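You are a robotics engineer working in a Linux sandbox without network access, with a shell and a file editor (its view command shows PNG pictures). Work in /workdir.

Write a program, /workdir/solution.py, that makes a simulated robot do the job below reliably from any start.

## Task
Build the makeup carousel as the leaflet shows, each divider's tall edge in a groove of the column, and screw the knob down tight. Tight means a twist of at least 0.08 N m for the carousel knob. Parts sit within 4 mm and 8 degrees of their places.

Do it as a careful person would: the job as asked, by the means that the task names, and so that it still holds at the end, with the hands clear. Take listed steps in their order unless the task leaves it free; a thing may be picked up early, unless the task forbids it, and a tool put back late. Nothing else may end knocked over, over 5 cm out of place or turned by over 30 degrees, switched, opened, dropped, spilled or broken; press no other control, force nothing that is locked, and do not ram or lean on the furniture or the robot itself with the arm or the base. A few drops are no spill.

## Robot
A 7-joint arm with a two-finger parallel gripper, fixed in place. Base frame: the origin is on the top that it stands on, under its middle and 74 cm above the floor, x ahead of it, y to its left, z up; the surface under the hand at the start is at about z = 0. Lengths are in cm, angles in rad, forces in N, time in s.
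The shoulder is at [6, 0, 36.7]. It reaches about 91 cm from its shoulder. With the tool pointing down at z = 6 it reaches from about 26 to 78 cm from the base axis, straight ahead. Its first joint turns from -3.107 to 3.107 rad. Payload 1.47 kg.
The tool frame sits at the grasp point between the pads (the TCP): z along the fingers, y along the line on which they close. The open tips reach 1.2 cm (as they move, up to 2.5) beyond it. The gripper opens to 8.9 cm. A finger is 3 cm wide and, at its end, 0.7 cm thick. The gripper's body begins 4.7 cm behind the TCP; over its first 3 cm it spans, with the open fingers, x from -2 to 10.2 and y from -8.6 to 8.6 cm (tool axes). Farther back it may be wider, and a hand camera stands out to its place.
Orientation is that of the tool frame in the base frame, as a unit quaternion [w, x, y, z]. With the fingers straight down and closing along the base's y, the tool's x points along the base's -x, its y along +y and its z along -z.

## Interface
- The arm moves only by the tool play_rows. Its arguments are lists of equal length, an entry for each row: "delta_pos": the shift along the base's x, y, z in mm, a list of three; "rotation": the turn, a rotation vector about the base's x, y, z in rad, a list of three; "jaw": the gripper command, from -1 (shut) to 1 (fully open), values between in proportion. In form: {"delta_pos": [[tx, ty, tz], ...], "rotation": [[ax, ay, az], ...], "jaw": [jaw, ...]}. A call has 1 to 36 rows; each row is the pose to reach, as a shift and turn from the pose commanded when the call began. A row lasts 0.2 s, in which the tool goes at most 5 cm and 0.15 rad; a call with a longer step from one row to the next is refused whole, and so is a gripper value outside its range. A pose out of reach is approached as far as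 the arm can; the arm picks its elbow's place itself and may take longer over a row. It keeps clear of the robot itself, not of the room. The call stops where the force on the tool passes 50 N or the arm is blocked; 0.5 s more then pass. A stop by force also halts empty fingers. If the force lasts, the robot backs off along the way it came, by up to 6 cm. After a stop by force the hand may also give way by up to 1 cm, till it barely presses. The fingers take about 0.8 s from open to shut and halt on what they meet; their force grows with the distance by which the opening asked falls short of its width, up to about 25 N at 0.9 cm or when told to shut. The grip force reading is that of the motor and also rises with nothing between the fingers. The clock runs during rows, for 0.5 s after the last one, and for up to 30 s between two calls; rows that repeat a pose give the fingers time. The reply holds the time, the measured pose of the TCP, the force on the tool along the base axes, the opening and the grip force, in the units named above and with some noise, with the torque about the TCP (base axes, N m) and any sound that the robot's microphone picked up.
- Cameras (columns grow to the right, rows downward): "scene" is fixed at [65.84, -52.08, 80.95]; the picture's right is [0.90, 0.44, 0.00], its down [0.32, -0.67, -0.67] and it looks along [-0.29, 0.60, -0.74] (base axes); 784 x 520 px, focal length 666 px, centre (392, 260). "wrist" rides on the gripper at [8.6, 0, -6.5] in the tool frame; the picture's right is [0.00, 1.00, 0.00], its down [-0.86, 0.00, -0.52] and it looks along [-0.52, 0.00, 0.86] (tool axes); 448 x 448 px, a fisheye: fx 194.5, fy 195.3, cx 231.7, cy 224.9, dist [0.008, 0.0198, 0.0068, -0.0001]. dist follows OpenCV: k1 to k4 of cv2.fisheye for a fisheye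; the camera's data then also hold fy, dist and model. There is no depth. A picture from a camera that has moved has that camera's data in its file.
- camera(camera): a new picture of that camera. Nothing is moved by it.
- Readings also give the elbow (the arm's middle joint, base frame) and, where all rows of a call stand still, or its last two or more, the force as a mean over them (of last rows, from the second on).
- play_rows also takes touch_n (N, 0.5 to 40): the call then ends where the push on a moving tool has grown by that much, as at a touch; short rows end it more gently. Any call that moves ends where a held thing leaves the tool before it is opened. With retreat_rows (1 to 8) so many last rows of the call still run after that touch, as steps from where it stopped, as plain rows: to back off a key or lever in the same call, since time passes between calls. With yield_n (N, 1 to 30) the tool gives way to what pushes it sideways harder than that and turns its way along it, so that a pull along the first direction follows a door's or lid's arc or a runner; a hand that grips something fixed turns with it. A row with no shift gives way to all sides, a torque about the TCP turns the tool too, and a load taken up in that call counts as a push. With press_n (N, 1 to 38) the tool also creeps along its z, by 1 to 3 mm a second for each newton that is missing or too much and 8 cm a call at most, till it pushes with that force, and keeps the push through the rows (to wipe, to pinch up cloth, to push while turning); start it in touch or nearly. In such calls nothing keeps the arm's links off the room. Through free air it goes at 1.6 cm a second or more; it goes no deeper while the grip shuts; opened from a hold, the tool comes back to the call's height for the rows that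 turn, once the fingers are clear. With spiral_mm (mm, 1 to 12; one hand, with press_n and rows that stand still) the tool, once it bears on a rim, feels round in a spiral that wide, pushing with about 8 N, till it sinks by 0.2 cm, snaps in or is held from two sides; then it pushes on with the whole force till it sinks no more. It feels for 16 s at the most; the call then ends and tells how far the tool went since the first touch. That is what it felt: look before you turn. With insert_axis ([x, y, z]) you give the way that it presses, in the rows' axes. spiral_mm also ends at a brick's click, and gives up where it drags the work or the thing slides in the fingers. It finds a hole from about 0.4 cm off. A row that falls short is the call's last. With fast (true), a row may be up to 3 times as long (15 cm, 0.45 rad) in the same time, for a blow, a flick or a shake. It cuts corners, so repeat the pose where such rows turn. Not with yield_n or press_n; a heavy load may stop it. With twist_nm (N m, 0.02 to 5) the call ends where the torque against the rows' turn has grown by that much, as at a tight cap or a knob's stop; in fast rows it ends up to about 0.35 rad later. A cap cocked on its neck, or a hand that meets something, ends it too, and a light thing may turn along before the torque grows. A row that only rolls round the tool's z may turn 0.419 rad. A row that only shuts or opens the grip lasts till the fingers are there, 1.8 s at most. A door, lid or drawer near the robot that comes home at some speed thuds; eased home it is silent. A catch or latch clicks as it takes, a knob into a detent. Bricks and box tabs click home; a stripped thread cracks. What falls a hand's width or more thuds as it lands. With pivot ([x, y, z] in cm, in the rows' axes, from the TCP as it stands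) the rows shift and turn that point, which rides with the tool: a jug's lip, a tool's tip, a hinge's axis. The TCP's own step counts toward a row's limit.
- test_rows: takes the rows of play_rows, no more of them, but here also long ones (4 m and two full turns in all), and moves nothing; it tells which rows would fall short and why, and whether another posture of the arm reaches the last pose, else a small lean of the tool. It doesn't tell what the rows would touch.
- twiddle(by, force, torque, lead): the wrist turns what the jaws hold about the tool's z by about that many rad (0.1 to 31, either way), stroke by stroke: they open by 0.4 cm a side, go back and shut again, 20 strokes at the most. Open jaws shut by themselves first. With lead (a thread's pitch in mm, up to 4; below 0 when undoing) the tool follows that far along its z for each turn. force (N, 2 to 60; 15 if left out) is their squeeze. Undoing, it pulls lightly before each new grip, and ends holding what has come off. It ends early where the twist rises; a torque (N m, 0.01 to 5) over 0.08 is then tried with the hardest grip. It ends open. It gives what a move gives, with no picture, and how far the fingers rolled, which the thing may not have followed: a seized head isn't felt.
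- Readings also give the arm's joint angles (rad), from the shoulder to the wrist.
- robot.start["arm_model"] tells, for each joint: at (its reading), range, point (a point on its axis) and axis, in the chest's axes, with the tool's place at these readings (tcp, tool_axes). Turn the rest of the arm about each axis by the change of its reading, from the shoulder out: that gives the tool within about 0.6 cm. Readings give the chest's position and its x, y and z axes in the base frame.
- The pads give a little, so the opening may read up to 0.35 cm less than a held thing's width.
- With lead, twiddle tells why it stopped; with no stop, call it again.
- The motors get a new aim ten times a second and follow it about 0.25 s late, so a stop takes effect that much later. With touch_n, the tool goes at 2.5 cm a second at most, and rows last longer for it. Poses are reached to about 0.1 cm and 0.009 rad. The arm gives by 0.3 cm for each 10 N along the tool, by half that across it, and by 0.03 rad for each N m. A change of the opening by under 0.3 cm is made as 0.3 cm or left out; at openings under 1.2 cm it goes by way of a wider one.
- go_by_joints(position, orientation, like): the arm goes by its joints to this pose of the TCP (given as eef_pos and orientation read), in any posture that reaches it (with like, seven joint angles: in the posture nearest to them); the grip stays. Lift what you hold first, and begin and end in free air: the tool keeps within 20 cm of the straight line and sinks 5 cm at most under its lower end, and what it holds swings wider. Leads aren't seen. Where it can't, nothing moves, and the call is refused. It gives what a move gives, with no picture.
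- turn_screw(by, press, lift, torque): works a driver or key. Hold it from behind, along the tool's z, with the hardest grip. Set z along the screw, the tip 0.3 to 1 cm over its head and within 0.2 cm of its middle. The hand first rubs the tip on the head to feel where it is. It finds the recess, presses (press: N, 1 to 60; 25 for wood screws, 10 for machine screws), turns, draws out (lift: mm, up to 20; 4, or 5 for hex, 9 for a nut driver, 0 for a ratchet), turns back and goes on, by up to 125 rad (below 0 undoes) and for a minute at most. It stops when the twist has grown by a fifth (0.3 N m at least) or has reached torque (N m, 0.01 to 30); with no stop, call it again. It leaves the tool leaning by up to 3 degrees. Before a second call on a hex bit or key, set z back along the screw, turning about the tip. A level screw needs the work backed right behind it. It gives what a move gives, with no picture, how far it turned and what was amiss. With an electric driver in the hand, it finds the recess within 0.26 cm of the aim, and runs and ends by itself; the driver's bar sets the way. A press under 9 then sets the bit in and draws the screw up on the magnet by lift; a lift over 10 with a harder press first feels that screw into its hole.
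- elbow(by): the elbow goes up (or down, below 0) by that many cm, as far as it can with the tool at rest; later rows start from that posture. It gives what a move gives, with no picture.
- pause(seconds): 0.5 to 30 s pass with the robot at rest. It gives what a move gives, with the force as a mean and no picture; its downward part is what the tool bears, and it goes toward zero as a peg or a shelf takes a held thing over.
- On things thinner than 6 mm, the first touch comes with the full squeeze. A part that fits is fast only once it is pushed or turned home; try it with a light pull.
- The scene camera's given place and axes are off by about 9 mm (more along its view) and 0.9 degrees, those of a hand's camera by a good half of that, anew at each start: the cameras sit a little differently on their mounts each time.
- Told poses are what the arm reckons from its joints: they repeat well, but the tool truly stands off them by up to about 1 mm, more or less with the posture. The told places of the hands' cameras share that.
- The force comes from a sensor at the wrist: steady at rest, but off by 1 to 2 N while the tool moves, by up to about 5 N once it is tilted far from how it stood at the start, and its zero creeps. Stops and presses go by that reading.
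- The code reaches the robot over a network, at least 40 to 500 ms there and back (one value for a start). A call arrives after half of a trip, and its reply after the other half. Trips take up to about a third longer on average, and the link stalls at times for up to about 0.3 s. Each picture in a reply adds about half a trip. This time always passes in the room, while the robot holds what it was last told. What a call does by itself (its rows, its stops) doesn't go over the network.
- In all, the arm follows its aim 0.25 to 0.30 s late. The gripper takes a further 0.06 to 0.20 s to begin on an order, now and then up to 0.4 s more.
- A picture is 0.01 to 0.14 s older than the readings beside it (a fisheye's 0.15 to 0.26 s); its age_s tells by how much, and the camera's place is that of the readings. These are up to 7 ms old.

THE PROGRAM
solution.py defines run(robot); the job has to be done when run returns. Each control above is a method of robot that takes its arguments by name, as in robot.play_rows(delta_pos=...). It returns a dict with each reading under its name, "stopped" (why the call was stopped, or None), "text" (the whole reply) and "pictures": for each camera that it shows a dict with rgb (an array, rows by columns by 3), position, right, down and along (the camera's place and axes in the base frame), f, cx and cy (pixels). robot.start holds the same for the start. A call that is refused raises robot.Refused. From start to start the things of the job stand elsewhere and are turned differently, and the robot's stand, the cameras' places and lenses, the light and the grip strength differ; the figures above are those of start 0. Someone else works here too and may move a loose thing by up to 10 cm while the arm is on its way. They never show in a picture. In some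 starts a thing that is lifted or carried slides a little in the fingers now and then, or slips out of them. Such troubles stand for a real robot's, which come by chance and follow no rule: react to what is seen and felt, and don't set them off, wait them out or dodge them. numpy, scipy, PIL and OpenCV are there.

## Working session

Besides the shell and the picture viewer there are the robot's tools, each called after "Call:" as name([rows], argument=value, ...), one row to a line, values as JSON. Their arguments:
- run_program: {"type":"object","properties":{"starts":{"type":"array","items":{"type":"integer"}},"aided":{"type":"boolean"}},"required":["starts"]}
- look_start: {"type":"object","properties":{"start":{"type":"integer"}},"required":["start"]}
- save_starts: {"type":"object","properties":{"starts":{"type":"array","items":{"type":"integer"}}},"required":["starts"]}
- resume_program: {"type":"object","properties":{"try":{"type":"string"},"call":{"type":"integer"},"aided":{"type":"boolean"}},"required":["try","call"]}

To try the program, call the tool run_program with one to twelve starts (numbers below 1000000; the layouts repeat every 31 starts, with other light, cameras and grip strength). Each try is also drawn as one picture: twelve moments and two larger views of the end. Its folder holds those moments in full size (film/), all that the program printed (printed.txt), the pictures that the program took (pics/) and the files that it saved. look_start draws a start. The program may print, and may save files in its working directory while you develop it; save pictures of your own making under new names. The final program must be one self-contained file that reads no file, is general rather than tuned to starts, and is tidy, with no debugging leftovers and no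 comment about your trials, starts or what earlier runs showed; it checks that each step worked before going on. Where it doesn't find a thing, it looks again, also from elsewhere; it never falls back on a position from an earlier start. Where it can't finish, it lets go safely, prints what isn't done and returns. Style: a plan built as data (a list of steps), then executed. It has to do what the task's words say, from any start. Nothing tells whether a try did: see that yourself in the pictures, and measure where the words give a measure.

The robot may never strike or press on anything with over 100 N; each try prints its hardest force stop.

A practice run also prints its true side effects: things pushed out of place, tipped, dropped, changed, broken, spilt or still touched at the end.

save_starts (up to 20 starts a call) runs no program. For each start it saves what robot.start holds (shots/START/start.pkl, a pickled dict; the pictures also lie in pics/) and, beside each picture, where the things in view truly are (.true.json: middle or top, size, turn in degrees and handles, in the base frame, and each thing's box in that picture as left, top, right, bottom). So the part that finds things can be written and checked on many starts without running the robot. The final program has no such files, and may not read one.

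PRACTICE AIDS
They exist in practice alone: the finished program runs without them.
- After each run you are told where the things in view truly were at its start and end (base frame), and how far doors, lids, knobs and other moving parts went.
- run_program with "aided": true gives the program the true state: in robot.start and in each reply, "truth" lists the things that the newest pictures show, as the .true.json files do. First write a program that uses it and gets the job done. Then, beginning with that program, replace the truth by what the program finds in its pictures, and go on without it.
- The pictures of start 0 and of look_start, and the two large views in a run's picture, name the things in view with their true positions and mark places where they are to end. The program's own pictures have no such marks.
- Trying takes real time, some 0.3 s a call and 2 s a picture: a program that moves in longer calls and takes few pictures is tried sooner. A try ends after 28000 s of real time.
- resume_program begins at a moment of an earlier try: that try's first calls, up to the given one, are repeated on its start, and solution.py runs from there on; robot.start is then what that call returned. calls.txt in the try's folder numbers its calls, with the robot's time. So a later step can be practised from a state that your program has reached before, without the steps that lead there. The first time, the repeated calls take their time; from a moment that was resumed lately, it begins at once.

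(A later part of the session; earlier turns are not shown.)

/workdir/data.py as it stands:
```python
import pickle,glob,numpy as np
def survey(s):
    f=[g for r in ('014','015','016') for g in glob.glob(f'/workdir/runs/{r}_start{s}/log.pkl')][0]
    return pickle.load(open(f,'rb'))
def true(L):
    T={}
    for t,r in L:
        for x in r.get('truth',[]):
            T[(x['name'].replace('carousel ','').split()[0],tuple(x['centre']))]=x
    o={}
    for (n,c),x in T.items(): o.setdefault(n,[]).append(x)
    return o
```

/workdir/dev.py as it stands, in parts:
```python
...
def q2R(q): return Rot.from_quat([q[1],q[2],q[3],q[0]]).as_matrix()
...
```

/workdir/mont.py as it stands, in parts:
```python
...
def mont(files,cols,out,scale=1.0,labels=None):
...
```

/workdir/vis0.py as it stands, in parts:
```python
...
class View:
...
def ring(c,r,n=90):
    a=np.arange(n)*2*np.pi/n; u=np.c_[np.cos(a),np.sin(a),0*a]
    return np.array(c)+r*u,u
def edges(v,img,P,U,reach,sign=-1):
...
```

View /workdir/tmp/m.png

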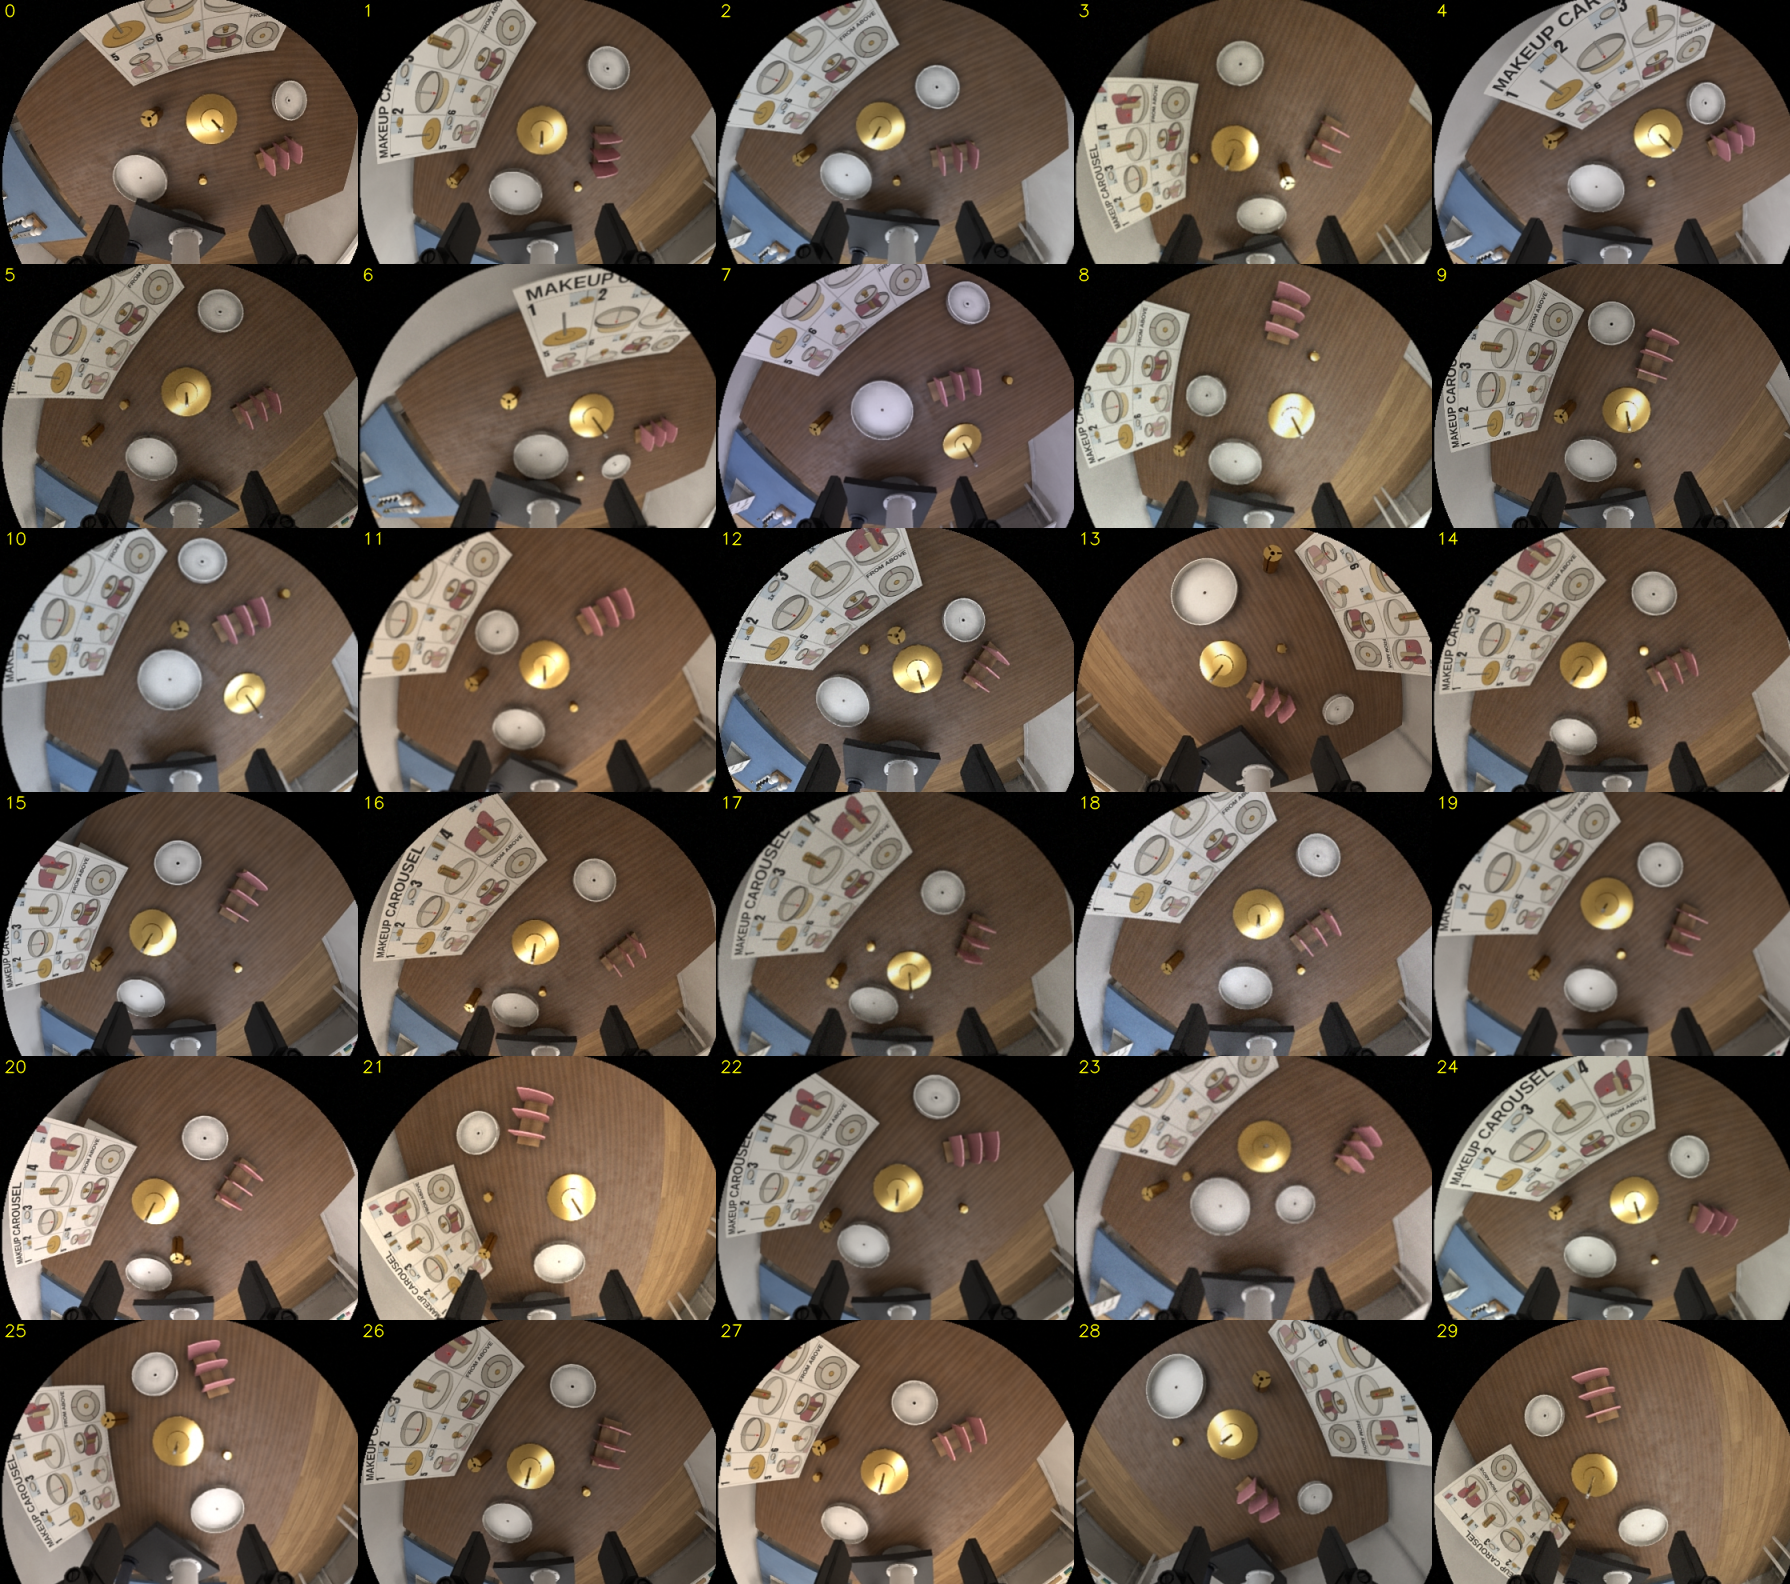

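```bash
cd /workdir && python - <<'E'
from data import *; from mont import mont; from vis0 import *
ims=[];lab=[]
for s in (7,8,12,17):
    L=survey(s); f=np.array(true(L)['foot'][0]['centre'])
    for t,r in L:
        if t=='cal': ims.append(r['pictures']['wrist']['rgb'][:330,:,::-1].copy()); lab.append(s)
mont(ims,5,'tmp/m.png',.85,lab)
E
```

```text
(no output)
```

View /workdir/tmp/m.png

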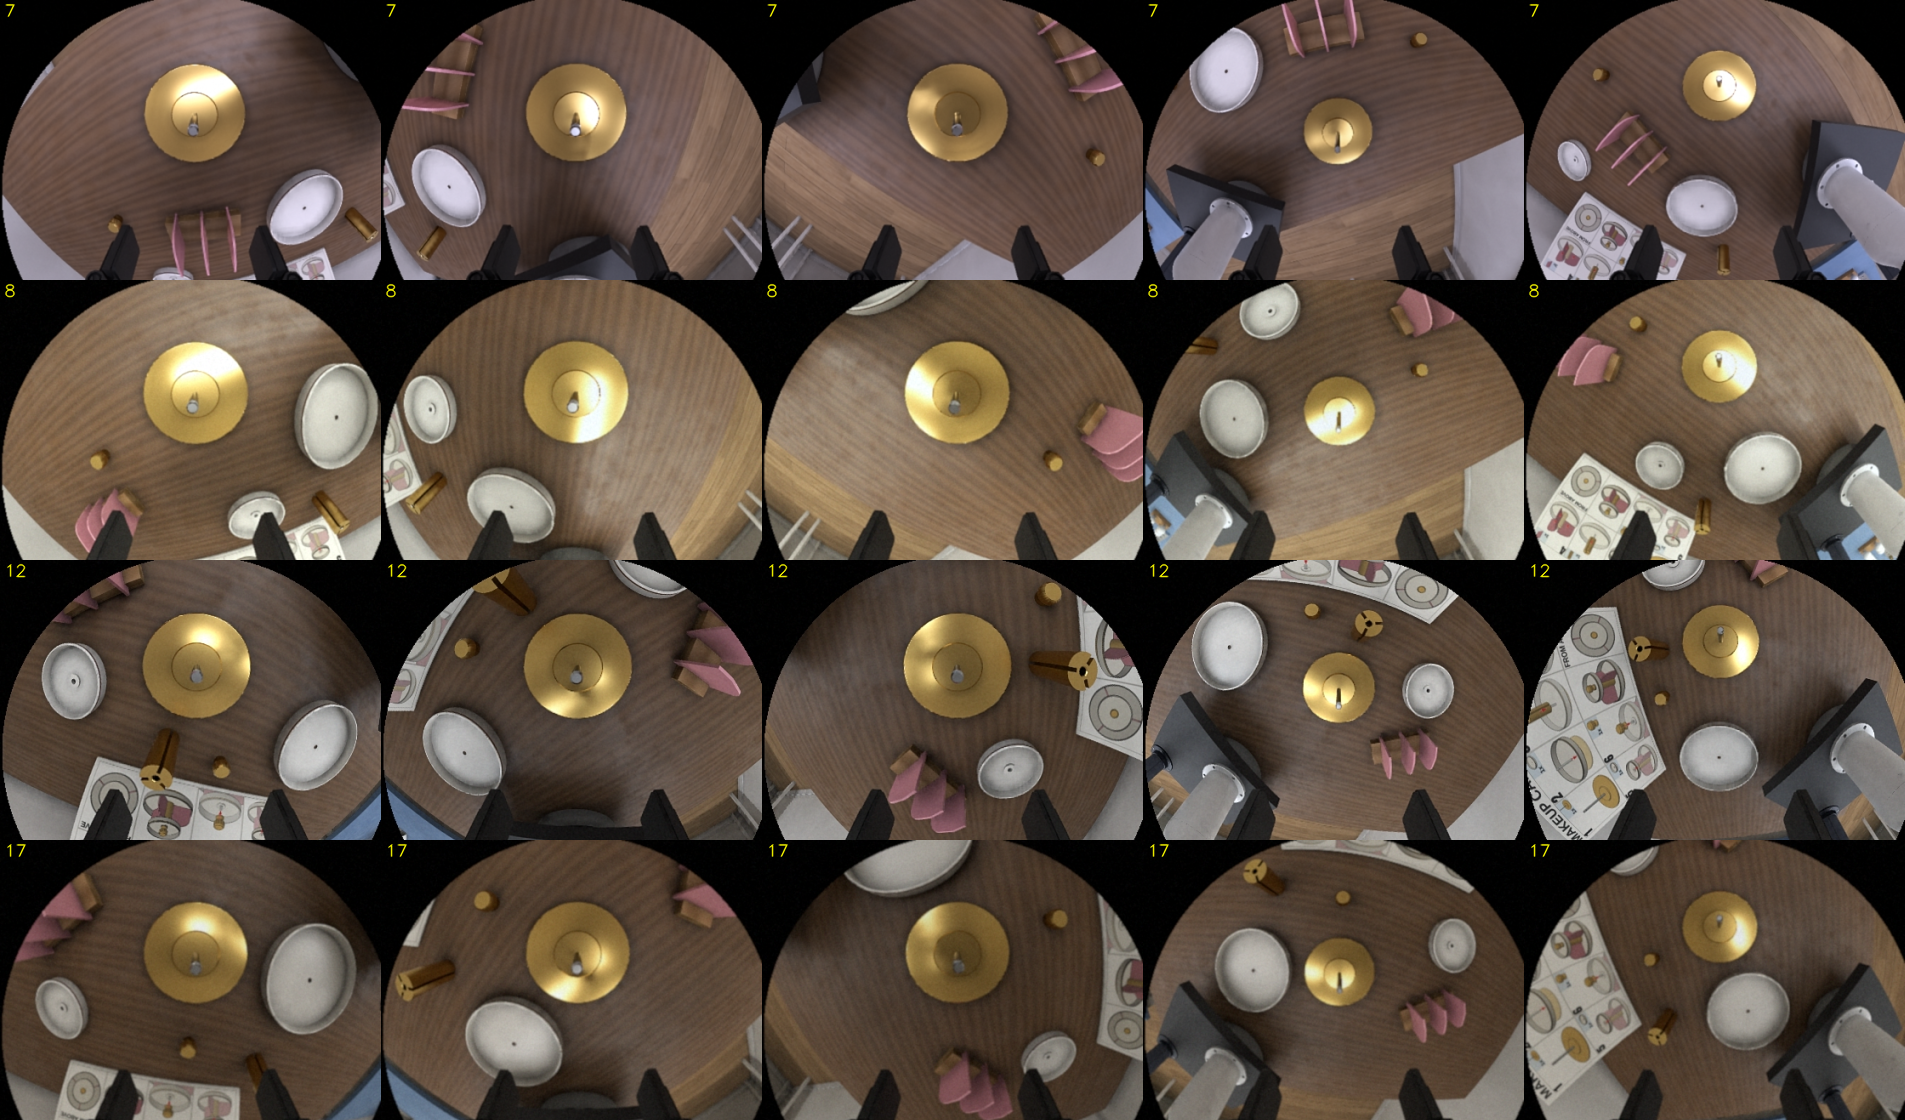

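```bash
cd /workdir && cat > t4.py <<'E'
from data import *; from vis0 import *; from mont import mont
import collections
D=collections.defaultdict(list)
for s in range(31):
    L=survey(s); T=true(L)
    for t,r in L:
        if t not in('survey','cal'): continue
        v=View(r['pictures']['wrist']); im=cv2.GaussianBlur(v.rgb.astype(np.float32),(0,0),.7)+4
        lg=np.log(im)
        body=np.median(lg[420:436,190:260].reshape(-1,3),0)
        mid=np.median(lg[60:250,100:350].reshape(-1,3),0)
        def add(n,P):
            uv=np.round(v.px(P)).astype(int).reshape(-1,2); ok=(np.linalg.norm(uv-224,axis=1)<210)&(uv[:,1]<250)
            for u in uv[ok]: D[n].append(np.r_[lg[u[1],u[0]],body,mid,s])
        c=lambda n,z:np.r_[T[n][0]['centre'][:2],z]
        add('foot',ring(c('foot',1),5.5,12)[0]); add('white',ring(c('large',.4),4,12)[0]); add('white',ring(c('small',.4),3,6)[0])
        add('table',ring(c('foot',0),9.5,12)[0]); 
        for d in T['divider']: add('pink',np.array([d['centre']]))
        add('knob',c('knob',3.2)[None])
E
cat >> t4.py <<'E'
out=np.full((1000,1600,3),255,np.uint8)
col=dict(foot=(0,200,255),white=(160,160,160),table=(20,60,120),pink=(200,0,255),knob=(0,160,0))
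for n,a in D.items():
    a=np.array(a)
    for k,ref in enumerate((a[:,3:6],a[:,6:9])):
        d=a[:,:3]-ref; x=d[:,0]-d[:,1]; y=d[:,1]-d[:,2]; l=d.mean(1)
        for xx,yy,ll in zip(x,y,l):
            cv2.circle(out,(int(k*800+300+xx*500),int(350-yy*350)),1,col[n],-1)
            cv2.circle(out,(int(k*800+300+(xx+yy)*300),int(800-ll*150)),1,col[n],-1)
        print(n,k,np.round(np.percentile(x,[10,50,90]),2),np.round(np.percentile(y,[10,50,90]),2),np.round(np.percentile(l,[10,50,90]),2))
cv2.imwrite('tmp/m.png',out)
E
python t4.py
```

```text
foot 0 [-0.01  0.18  0.22] [0.24 0.56 0.61] [-0.52 -0.27  0.42]
foot 1 [-0.19 -0.01  0.04] [0.05 0.35 0.41] [0.11 0.32 0.97]
white 0 [-0.03 -0.01  0.01] [-0.03  0.    0.03] [0.05 0.25 0.47]
white 1 [-0.22 -0.19 -0.17] [-0.24 -0.19 -0.15] [0.7  0.87 0.99]
table 0 [0.14 0.19 0.23] [0.1  0.17 0.24] [-0.9  -0.65 -0.4 ]
table 1 [-0.04  0.01  0.05] [-0.11 -0.03  0.03] [-0.24 -0.07  0.12]
pink 0 [0.33 0.4  0.45] [-0.09 -0.05  0.01] [-0.7  -0.41 -0.08]
pink 1 [0.13 0.21 0.26] [-0.3  -0.24 -0.14] [-0.05  0.18  0.46]
knob 0 [0.01 0.17 0.21] [0.22 0.51 0.6 ] [-0.55 -0.18  0.42]
knob 1 [-0.18 -0.02  0.03] [0.02 0.3  0.39] [0.14 0.39 0.95]
```

View /workdir/tmp/m.png

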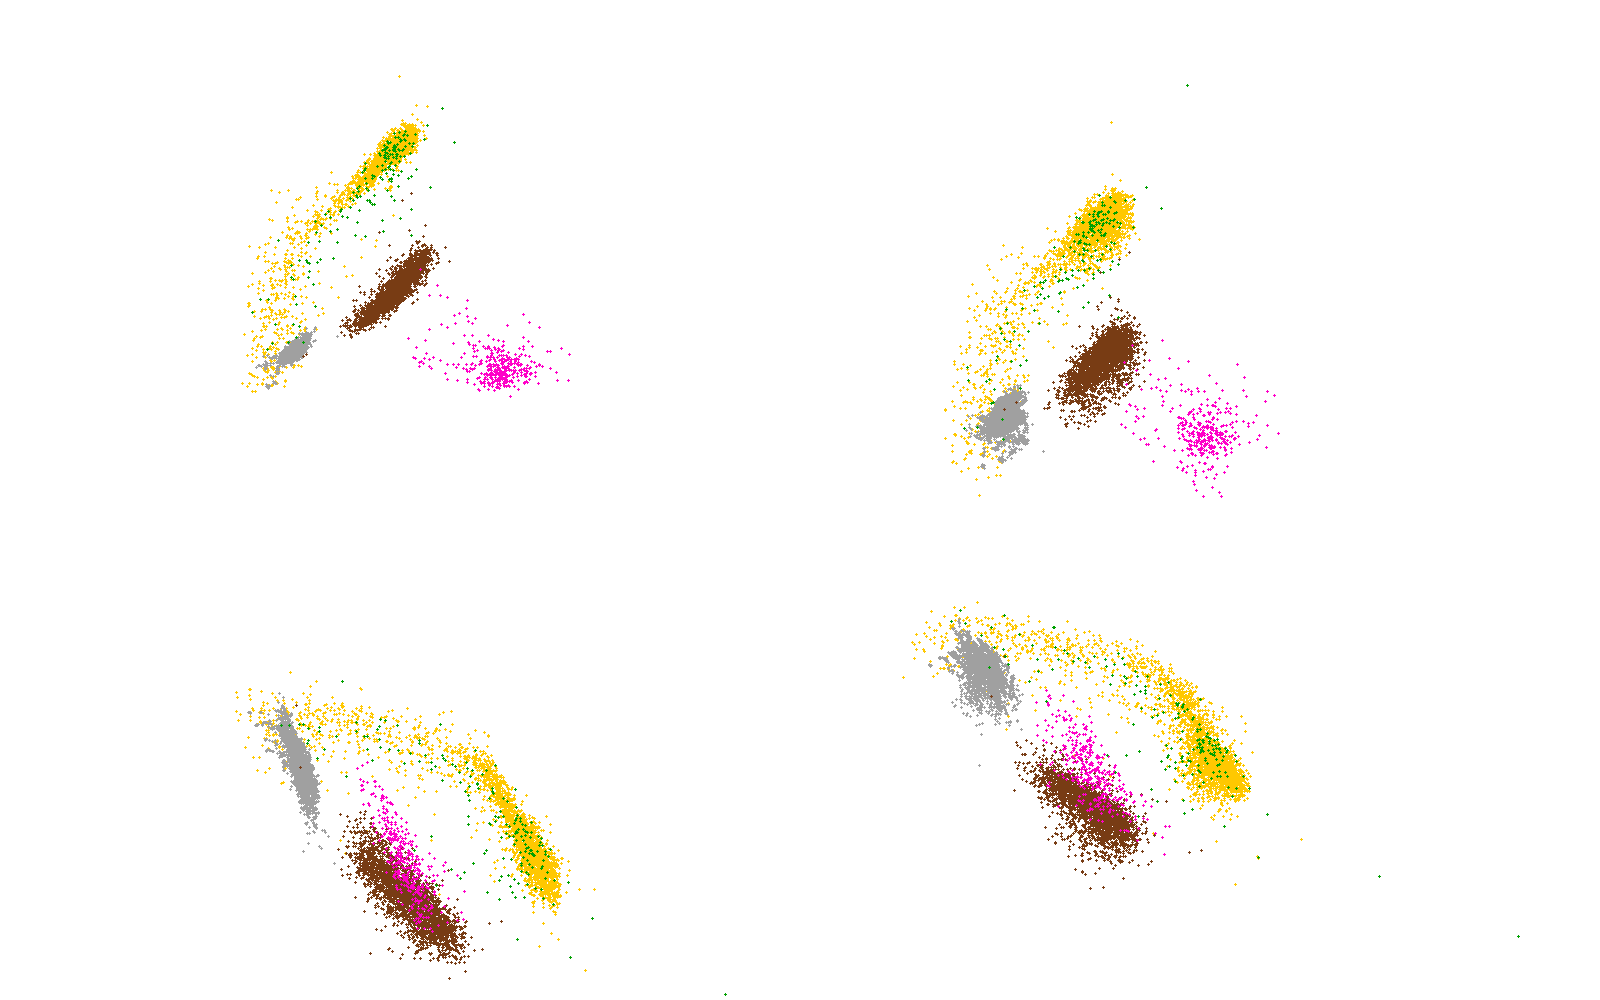

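```bash
cd /workdir && python - <<'E'
from data import *; from dev import *
for s in range(0,31,4):
    L=survey(s); r=L[0][1]; k=r['pictures']['wrist']; R=q2R(r['orientation']); C=np.c_[k['right'],k['down'],k['along']]
    print(s,np.round((np.array(k['position'])-r['eef_pos'])@R,2),np.round((R.T@C).ravel(),3),k['f'],k['fy'],k['cx'],k['cy'],k['dist'])
r=[r for t,r in L if t=='cal'][0]; print({a:b for a,b in r['pictures']['wrist'].items() if a!='rgb'}); print(r['last']['text'])
print(L[0][1]['arm_model'])
E
```

```text
0 [ 8.69 -0.08 -6.43] [-0.    -0.855 -0.518  1.     0.    -0.002  0.002 -0.518  0.855] 194.5 195.3 231.7 224.9 [ 0.008   0.0198  0.0068 -0.0001]
4 [ 8.67 -0.09 -6.42] [ 0.002 -0.856 -0.517  1.     0.001  0.001 -0.    -0.517  0.856] 194.5 195.3 231.7 224.9 [ 0.008   0.0198  0.0068 -0.0001]
8 [ 8.65 -0.04 -6.42] [ 0.    -0.856 -0.518  1.     0.     0.001 -0.001 -0.518  0.856] 194.5 195.3 231.7 224.9 [ 0.008   0.0198  0.0068 -0.0001]
12 [ 8.67 -0.06 -6.42] [ 0.001 -0.856 -0.517  1.     0.001  0.     0.    -0.517  0.856] 194.5 195.3 231.7 224.9 [ 0.008   0.0198  0.0068 -0.0001]
16 [ 8.68 -0.08 -6.43] [ 0.001 -0.855 -0.519  1.     0.002 -0.     0.001 -0.519  0.855] 194.5 195.3 231.7 224.9 [ 0.008   0.0198  0.0068 -0.0001]
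20 [ 8.66 -0.1  -6.44] [-0.    -0.857 -0.515  1.    -0.     0.    -0.    -0.515  0.857] 194.5 195.3 231.7 224.9 [ 0.008   0.0198  0.0068 -0.0001]
24 [ 8.66 -0.07 -6.42] [-0.    -0.856 -0.516  1.    -0.001  0.001 -0.001 -0.516  0.856] 194.5 195.3 231.7 224.9 [ 0.008   0.0198  0.0068 -0.0001]
28 [ 8.67 -0.08 -6.4 ] [ 0.001 -0.857 -0.516  1.     0.001  0.001 -0.001 -0.516  0.857] 194.5 195.3 231.7 224.9 [ 0.008   0.0198  0.0068 -0.0001]
{'position': array([28.67, 51.91, 25.45]), 'right': array([-7.887e-01, -6.147e-01, -4.000e-04]), 'down': array([-0.5255,  0.6738,  0.5193]), 'along': array([-0.319 ,  0.4098, -0.8545]), 'f': 194.5, 'cx': 231.7, 'cy': 224.9, 'fy': 195.3, 'dist': array([ 0.008 ,  0.0198,  0.0068, -0.0001]), 'model': 'fisheye', 'age_s': 0.224}
time_s: 25.1
eef_pos: [23.29, 58.77, 19.01]
orientation: [-0.002, 0.898, -0.439, -0.001]
wrist_force: [-0.5, -0.1, -0.3]
mean force: [0.0, 0.03, -0.57]
moment: [0.02, -0.09, 0.0]
width: 8.87
grasp_force: 0.1
joint angles: [1.361, 0.621, -0.096, 1.578, 0.072, 0.941, 2.15]
elbow: [10.92, 20.79, 57.49]
joints allow a turn about the tool's z of: [1.222, -5.76]
chest position: [-0.02, -0.01, 36.71]
chest axes: [[1.0, 0.0, 0.0], [0.0, 1.0, 0.0], [0.0, 0.0, 1.0]]
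{'at': [1.66696, -0.16319, 0.1213, 2.27975, 0.02269, 1.02346, -1.36607], 'range': [[-3.05433, 3.05433], [-2.02458, 2.05949], [-3.05433, 3.05433], [-0.05236, 3.15905], [-3.05433, 3.05433], [-1.65806, 3.10669], [-3.05433, 3.05433]], 'point': [[6.0, 0.0, 0.0], [6.0, 0.0, 0.0], [6.46, -4.74, 28.91], [5.33, 0.32, 29.76], [-1.58, 32.88, 18.57], [-1.58, 32.88, 18.57], [-3.12, 40.32, 8.87]], 'axis': [[0.0, 0.0, 1.0], [-0.9954, -0.096, 0.0], [0.0156, -0.1617, 0.9867], [-0.9766, -0.2142, -0.0197], [-0.173, 0.8364, -0.52], [-0.9792, -0.2027, -0.0003], [0.0002, 0.0004, -1.0]], 'slides': [False, False, False, False, False, False, False], 'tcp': [-3.12, 40.33, -6.11], 'tool_axes': [[-1.0, 0.0006, -0.0002], [0.0006, 1.0, 0.0004], [0.0002, 0.0004, -1.0]]}
```

View /workdir/start0/pics/000_scene.png

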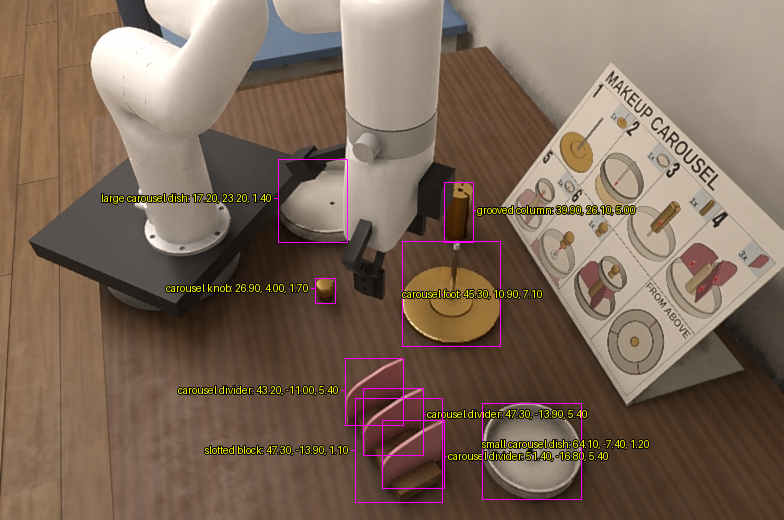

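```bash
cd /workdir && cat > src/a_base.py <<'E'
"""Builds the makeup carousel: large dish, column, three dividers, small dish, knob.

Everything is found with the wrist camera, whose mount is first calibrated on the round parts.
Lengths are in cm, angles in rad, forces in N. A part's frame has its origin in the middle of its
underside and z up; a divider's origin is the lower end of its tall edge, with x along the plate.
"""
import itertools
from dataclasses import dataclass

import cv2
import numpy as np
from scipy import ndimage
from scipy.optimize import least_squares
from scipy.spatial.transform import Rotation

UP = np.array([0.0, 0.0, 1.0])
SHOULDER = np.array([6.0, 0.0, 36.7])


class Trouble(Exception):
    """Something did not turn out as intended."""


# ---------------------------------------------------------------- geometry

def wrap(angle):
    return (angle + np.pi) % (2 * np.pi) - np.pi


def heading(angle):
    return np.array([np.cos(angle), np.sin(angle), 0.0])


def turn(vector):
    return Rotation.from_rotvec(vector).as_matrix()


def turn_between(first, second):
    return Rotation.from_matrix(second @ first.T).as_rotvec()


def flat(vector):
    return float(np.hypot(vector[0], vector[1]))


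def bearing(point):
    return np.arctan2(point[1] - SHOULDER[1], point[0] - SHOULDER[0])


def pointing_down(yaw, pitch=0.0):
    """Tool axes with x along yaw; a positive pitch swings the fingers toward x."""
    return turn(UP * yaw) @ np.diag([1.0, -1.0, -1.0]) @ turn([0, pitch, 0])


def circle(radius, height, count=72):
    """Points and anticlockwise tangents of a level circle round the z axis."""
    angles = np.arange(count) * 2 * np.pi / count
    spokes = np.c_[np.cos(angles), np.sin(angles), np.zeros(count)]
    return spokes * radius + UP * height, np.cross(UP, spokes)


class Pose:
    def __init__(self, position=(0, 0, 0), axes=None):
        self.p = np.array(position, float)
        self.R = np.eye(3) if axes is None else np.array(axes, float)

    @staticmethod
    def upright(x, y, z=0.0, yaw=0.0):
        return Pose([x, y, z], turn(UP * yaw))

    @property
    def yaw(self):
        """Direction of x over the table, taken from y so that a pitch leaves it alone."""
        return np.arctan2(self.R[1, 1], self.R[0, 1]) - np.copysign(np.pi / 2, self.R[2, 2])

    def __matmul__(self, other):
        return Pose(self.p + self.R @ other.p, self.R @ other.R)

    def __call__(self, points):
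        return np.asarray(points, float) @ self.R.T + self.p

    def inverse(self):
        return Pose(-self.R.T @ self.p, self.R.T)

    def shifted(self, shift):
        return Pose(self.p + shift, self.R)

    def at_height(self, z):
        return Pose([self.p[0], self.p[1], z], self.R)

    def nudged(self, six):
        """This pose after a shift and a turn, both given in its own axes."""
        return self @ Pose(six[:3], turn(six[3:6]))

E
cat > src/c_view.py <<'E'

# ---------------------------------------------------------------- pictures

def ramp(values, low, high):
    return np.clip((values - low) / (high - low), 0, 1).astype(np.float32)


class View:
    """One wrist picture: its fisheye geometry and how much each pixel has the parts' colours."""

    def __init__(self, picture, tool, mount):
        self.tool = tool
        self.told = Pose(picture["position"], np.c_[picture["right"], picture["down"], picture["along"]])
        self.camera = self.told.nudged(mount)
        self.focal = np.array([picture["f"], picture["fy"]])
        self.centre = np.array([picture["cx"], picture["cy"]])
        self.lens = np.r_[picture["dist"][::-1], 1.0]
        self.rgb = rgb = picture["rgb"].astype(np.float32)
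        self.light = (rgb / 255) ** 2.2

        # The gripper's grey body at the picture's lower edge serves as the white reference.
        logs = np.log(cv2.GaussianBlur(rgb, (0, 0), 0.7) + 4)
        logs -= np.median(logs[420:436, 190:260], axis=(0, 1))
        red, yellow = logs[..., 0] - logs[..., 1], logs[..., 1] - logs[..., 2]
        self.glare = ramp(rgb[..., 0], 243, 252)
        self.pink = ramp(red - yellow, 0.12, 0.32)
        self.gold = ramp(yellow - red, 0.08, 0.22)
        self.white = ramp(abs(red) + abs(yellow), 0.22, 0.12) * ramp(logs.mean(2), -0.55, -0.3)

        rows, columns = np.indices(rgb.shape[:2])
        self.inside = np.hypot(rows - 223.5, columns - 223.5) < 218
        self.clear = self.inside & (rows < 250)

    def pixels(self, points):
        local = (np.asarray(points, float) - self.camera.p) @ self.camera.R
        off_axis = np.hypot(local[..., 0], local[..., 1]) + 1e-9
        angle = np.arctan2(off_axis, local[..., 2])
        scale = angle * np.polyval(self.lens, angle ** 2) / off_axis
        return local[..., :2] * scale[..., None] * self.focal + self.centre

    def rays(self, pixels):
        plane = (np.asarray(pixels, float) - self.centre) / self.focal
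        angle = bent = np.linalg.norm(plane, axis=-1, keepdims=True) + 1e-9
        for _ in range(12):
            angle = bent / np.polyval(self.lens, angle ** 2)
        return np.concatenate([plane * np.sin(angle) / bent, np.cos(angle)], -1) @ self.camera.R.T

    def sample(self, image, points):
        """The image's values at these points of the room; NaN where they are out of sight."""
        u, v = np.moveaxis(self.pixels(points), -1, 0)
        return ndimage.map_coordinates(np.where(self.clear, image, np.nan), [v, u], order=1, cval=np.nan)

    def hide(self, corners):
        """Leaves out what lies behind a flat convex shape."""
        sides = np.linspace(corners, np.roll(corners, -1, axis=0), 20, axis=1).reshape(-1, 3)
        shape = np.zeros(self.clear.shape, np.uint8)
        cv2.fillPoly(shape, [np.round(self.pixels(sides)).astype(np.int32)], 1)
        self.clear = self.clear & (shape == 0)

E
cat > t5.py <<'E'
from data import *; from mont import mont
for f in ('a_base','c_view'): exec(open(f'src/{f}.py').read())
ims=[]
for s in (7,8,21,25):
    L=survey(s)
    for t,r in L:
        if t=='survey':
            v=View(r['pictures']['wrist'],None,np.zeros(6))
            im=np.stack([v.white+v.pink*.7,v.white+v.gold*.8,v.white+v.gold+v.pink],-1); im[...,0]*=1-v.glare*.6;im[...,2]*=1-v.glare*.6
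            ims.append((np.clip(im,0,1)*255).astype(np.uint8)[:330])
mont(ims,3,'tmp/m.png',1)
E
python t5.py
```

```text
(no output)
```

View /workdir/tmp/m.png

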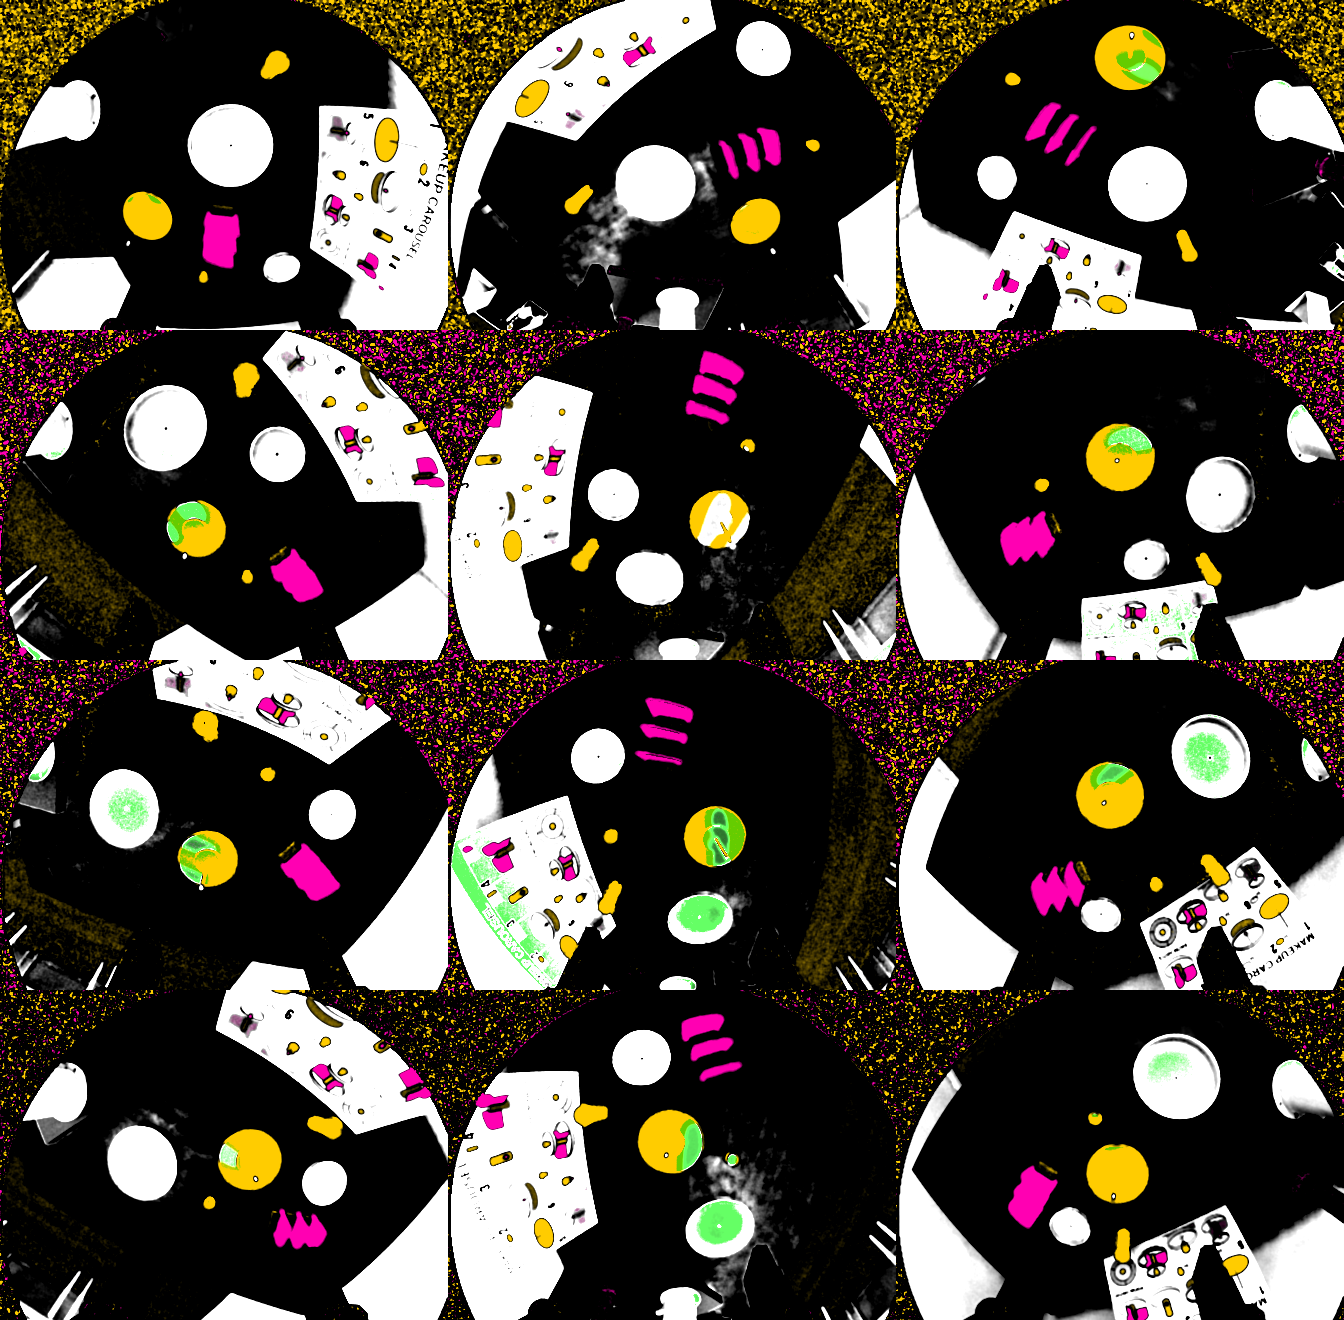

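```bash
cd /workdir && cat > src/b_parts.py <<'E'

# ---------------------------------------------------------------- the parts

@dataclass(eq=False)
class Part:
    name: str
    colour: str
    corners: np.ndarray     # of its convex hull
    radius: float = 0.0     # of its top edge, if it is round
    height: float = 0.0

    @property
    def middle(self):
        return (self.corners.min(0) + self.corners.max(0)) / 2


def round_part(name, colour, *rings):
    corners = np.vstack([circle(radius, height, 36)[0] for radius, height in rings])
    return Part(name, colour, corners, *rings[-1])


def flat_part(name, colour, profile, thickness):
    corners = np.array([(x, y, z) for x, z in profile for y in (-thickness / 2, thickness / 2)])
    return Part(name, colour, corners, height=corners[:, 2].max())


FOOT = round_part("foot", "gold", (7.55, 0), (7.55, 0.6))
LARGE_DISH = round_part("large dish", "white", (9.5, 0), (9.5, 2.8))
COLUMN = round_part("column", "gold", (2.0, 0), (2.0, 10))
SMALL_DISH = round_part("small dish", "white", (6.1, 0), (6.1, 2.4))
KNOB = round_part("knob", "gold", (1.15, 0), (1.5, 1.3), (1.5, 3.0), (1.2, 3.3))
DIVIDER = flat_part("divider", "pink", [(0, 0), (8.2, 0), (8.2, 6.0), (5.5, 8.6), (2.7, 9.6), (0, 9.6)], 0.4)
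LEAFLET = Part("leaflet", "white", np.array([(0, -21, 0), (0, 21, 0), (13.4, 21, 26.5), (13.4, -21, 26.5)]))

E
cat > src/d_fit.py <<'E'

# ---------------------------------------------------------------- fitting shapes to pictures

@dataclass
class Edges:
    """Points of a model, and where a picture shows the edges that belong to them."""
    view: View
    points: np.ndarray
    found: np.ndarray
    normals: np.ndarray

    def misfit(self, pose):
        return ((self.view.pixels(pose(self.points)) - self.found) * self.normals).sum(1)


def find_edges(view, image, pose, points, tangents, reach):
    """The steepest outward fall (in a colour image: change) within reach pixels of each point."""
    at = view.pixels(pose(points))
    normals = (view.pixels(pose(points + 0.01 * tangents)) - at)[:, ::-1] * [-1, 1]
    normals /= np.linalg.norm(normals, axis=1, keepdims=True) + 1e-12
    steps = np.arange(-reach - 1, reach + 1.01, 0.25)
    probes = (at[:, None] + steps[:, None] * normals[:, None]).astype(np.float32)
    slope = 4 * ndimage.gaussian_filter1d(cv2.remap(image, probes, None, cv2.INTER_CUBIC), 2, axis=1, order=1)
    slope = np.linalg.norm(slope, axis=2) if image.ndim == 3 else -slope
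    peak = np.argmax(slope[:, 4:-4], axis=1) + 4
    before, top, after = (slope[np.arange(len(at)), peak + k] for k in (-1, 0, 1))
    offset = steps[peak] + 0.125 * (before - after) / np.minimum(before - 2 * top + after, -1e-9)
    good = (top >= np.maximum(before, after)) & (top > max(0.25 * np.percentile(top, 70), 0.006))
    good &= view.sample(view.glare, pose(points)) >= 0
    return Edges(view, points[good], (at + offset[:, None] * normals)[good], normals[good])


def outline(view, part, pose):
    """Points and tangents, in the part's frame, along its silhouette."""
    sights = pose(part.corners) - view.camera.p
    ahead = sights.mean(0) / np.linalg.norm(sights.mean(0))
    right = np.cross(ahead, [0.6, 0.7, 0.39])
    plane = sights @ np.c_[right, np.cross(ahead, right)] / (sights @ ahead)[:, None]
    ring = part.corners[cv2.convexHull(100 * plane.astype(np.float32), clockwise=True, returnPoints=False)[:, 0]]
    sides = np.roll(ring, -1, axis=0) - ring
    lengths = np.linalg.norm(view.pixels(pose(ring + sides)) - view.pixels(pose(ring)), axis=1)
    marks = np.arange(0.5, 80) / 80 * lengths.sum()
    side = np.searchsorted(np.cumsum(lengths), marks)
    share = 1 - (np.cumsum(lengths)[side] - marks) / lengths[side]
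    return ring[side] + share[:, None] * sides[side], sides[side] / np.linalg.norm(sides[side], axis=1)[:, None]


def sliding(pose, x):
    """The ways in which a thing can move on the table."""
    return Pose(pose.p + [x[0], x[1], 0], turn(UP * x[2]) @ pose.R)


def fit(gather, pose, reaches, freedom=sliding):
    """Moves a pose onto the edges that gather(pose, reach) finds; also gives their share that fits."""
    share = 0.0
    for reach in reaches:
        found = gather(pose, reach)
        if sum(len(edges.points) for edges in found) < 8:
            return pose, 0.0

        def misfit(x):
            moved = freedom(pose, x)
            return np.concatenate([edges.misfit(moved) + x[3] for edges in found] + [x * [0.1, 0.1, 0.5, 1]])

        result = least_squares(misfit, np.zeros(4), loss="cauchy", f_scale=0.2 * reach, max_nfev=15)
        pose, share = freedom(pose, result.x), np.mean(abs(result.fun) < 0.6)
    return pose, share


def fit_outline(views, part, pose, reaches=(8, 4, 2), freedom=sliding):
    def gather(pose, reach):
        return [find_edges(view, view.shade(part), pose, *outline(view, part, pose), reach) for view in views]
    return fit(gather, pose, reaches, freedom)[0]


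def likeness(views, part, pose):
    """1 where the part's colour fills its silhouette and ends there, 0 or less where nothing shows."""
    scores = []
    for view in views:
        shape = np.zeros(view.clear.shape, np.uint8)
        corners = view.pixels(pose(outline(view, part, pose)[0]))
        cv2.fillPoly(shape, [np.round(corners * 16).astype(np.int32)], 1, shift=4)
        near, far = (cv2.dilate(shape, np.ones((size, size), np.uint8)) for size in (3, 9))
        body, border = (shape > 0) & view.clear, (far > near) & view.clear
        if body.sum() > 0.4 * shape.sum() and border.any():
            scores.append(view.shade(part)[body].mean() - view.shade(part)[border].mean())
    return np.mean(scores) if scores else 0.0

E
python - <<'E'
import re
s=open('/workdir/src/c_view.py').read()
s=s[:s.index('    def hide(')]+'''    def shade(self, part):
        return self.shades[part.colour]

'''
s=s.replace('''        self.pink = ramp(red - yellow, 0.12, 0.32)
        self.gold = ramp(yellow - red, 0.08, 0.22)
        self.white = ramp(abs(red) + abs(yellow), 0.22, 0.12) * ramp(logs.mean(2), -0.55, -0.3)
''','''        gold = ramp(yellow - red, 0.08, 0.22)
        beside_gold = cv2.dilate(cv2.blur(gold, (3, 3)), np.ones((15, 15), np.uint8))
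        self.shades = {
            "pink": ramp(red - yellow, 0.12, 0.32),
            "gold": np.maximum(gold, self.glare * beside_gold),
            "white": ramp(abs(red) + abs(yellow), 0.22, 0.12) * ramp(logs.mean(2), -0.55, -0.3),
        }
''')
open('/workdir/src/c_view.py','w').write(s)
E
cat > lib.py <<'E'
from data import *; from mont import mont
import glob as _g
for _f in sorted(_g.glob('/workdir/src/*.py')): exec(compile(open(_f).read(),_f,'exec'))
from dev import q2R
def toolof(r): return Pose(r['eef_pos'],q2R(r['orientation']))
def views(L,tags,mount=np.zeros(6)):
    return [View(r['pictures']['wrist'],toolof(r['last']),mount) for t,r in L if t in tags]
def tpose(t,part):
    y=np.radians(t['yaw']); P=Pose.upright(*t['centre'][:2],t['foot_top_z'][0],y)
    if part is DIVIDER: P=P@Pose([-4.1,0,0])
    return P
def draw(v,items,scale=2,img=None):
    im=cv2.resize((v.rgb if img is None else np.dstack([img*255]*3)).astype(np.uint8)[...,::-1],None,fx=scale,fy=scale,interpolation=cv2.INTER_CUBIC)
    for P in items:
        for u in v.pixels(P): cv2.circle(im,tuple(np.round(((u+.5)*scale-.5)*16).astype(int).tolist()),12,(0,255,0),-1,cv2.LINE_AA,4)
    return im
E
cat > t6.py <<'E'
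from lib import *
import time
names=dict(foot=FOOT,large=LARGE_DISH,small=SMALL_DISH,grooved=COLUMN,knob=KNOB,divider=DIVIDER)
ims=[]
for s in (3,21):
    L=survey(s); T=true(L); V=views(L,('survey',)); items=[]
    for n,p in names.items():
        for t in T[n]:
            t0=time.time(); P0=tpose(t,p); P=fit_outline(V,p,P0); print(n,np.round(P.p-P0.p,2),round(likeness(V,p,P),2),round(time.time()-t0,2)); items.append((p,P))
    t=T['leaflet'][0]; y=np.radians(t['yaw']+90); P=Pose.upright(*t['centre'][:2],0,y)@Pose([-9.65,0,0]); items.append((LEAFLET,P))
    for v in V: ims.append(draw(v,[P(outline(v,p,P)[0]) for p,P in items],1.5)[:480])
mont(ims,3,'tmp/m.png',1)
E
python t6.py
```

```text
foot [0.04 0.13 0.  ] 0.88 0.03
large [-0.62  0.55  0.  ] 0.87 0.04
small [ 0.18 -0.03  0.  ] 0.92 0.04
grooved [-0.12  0.12  0.  ] 0.77 0.03
knob [0.13 0.33 0.  ] 0.83 0.03
divider [ 0.09 -0.17  0.  ] 0.79 0.03
divider [ 0.17 -0.07  0.  ] 0.75 0.02
divider [ 0.14 -0.1   0.  ] 0.63 0.02
foot [0.2  0.01 0.  ] 0.82 0.04
large [-1.32 -0.6   0.  ] 0.74 0.04
small [0.31 0.58 0.  ] 0.82 0.03
grooved [0.36 0.38 0.  ] 0.72 0.03
knob [ 0.24 -0.12  0.  ] 0.66 0.04
divider [-0.08 -0.76  0.  ] 0.63 0.02
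divider [ 0.24 -0.37  0.  ] 0.49 0.03
divider [ 0.35 -0.22  0.  ] 0.59 0.03
```

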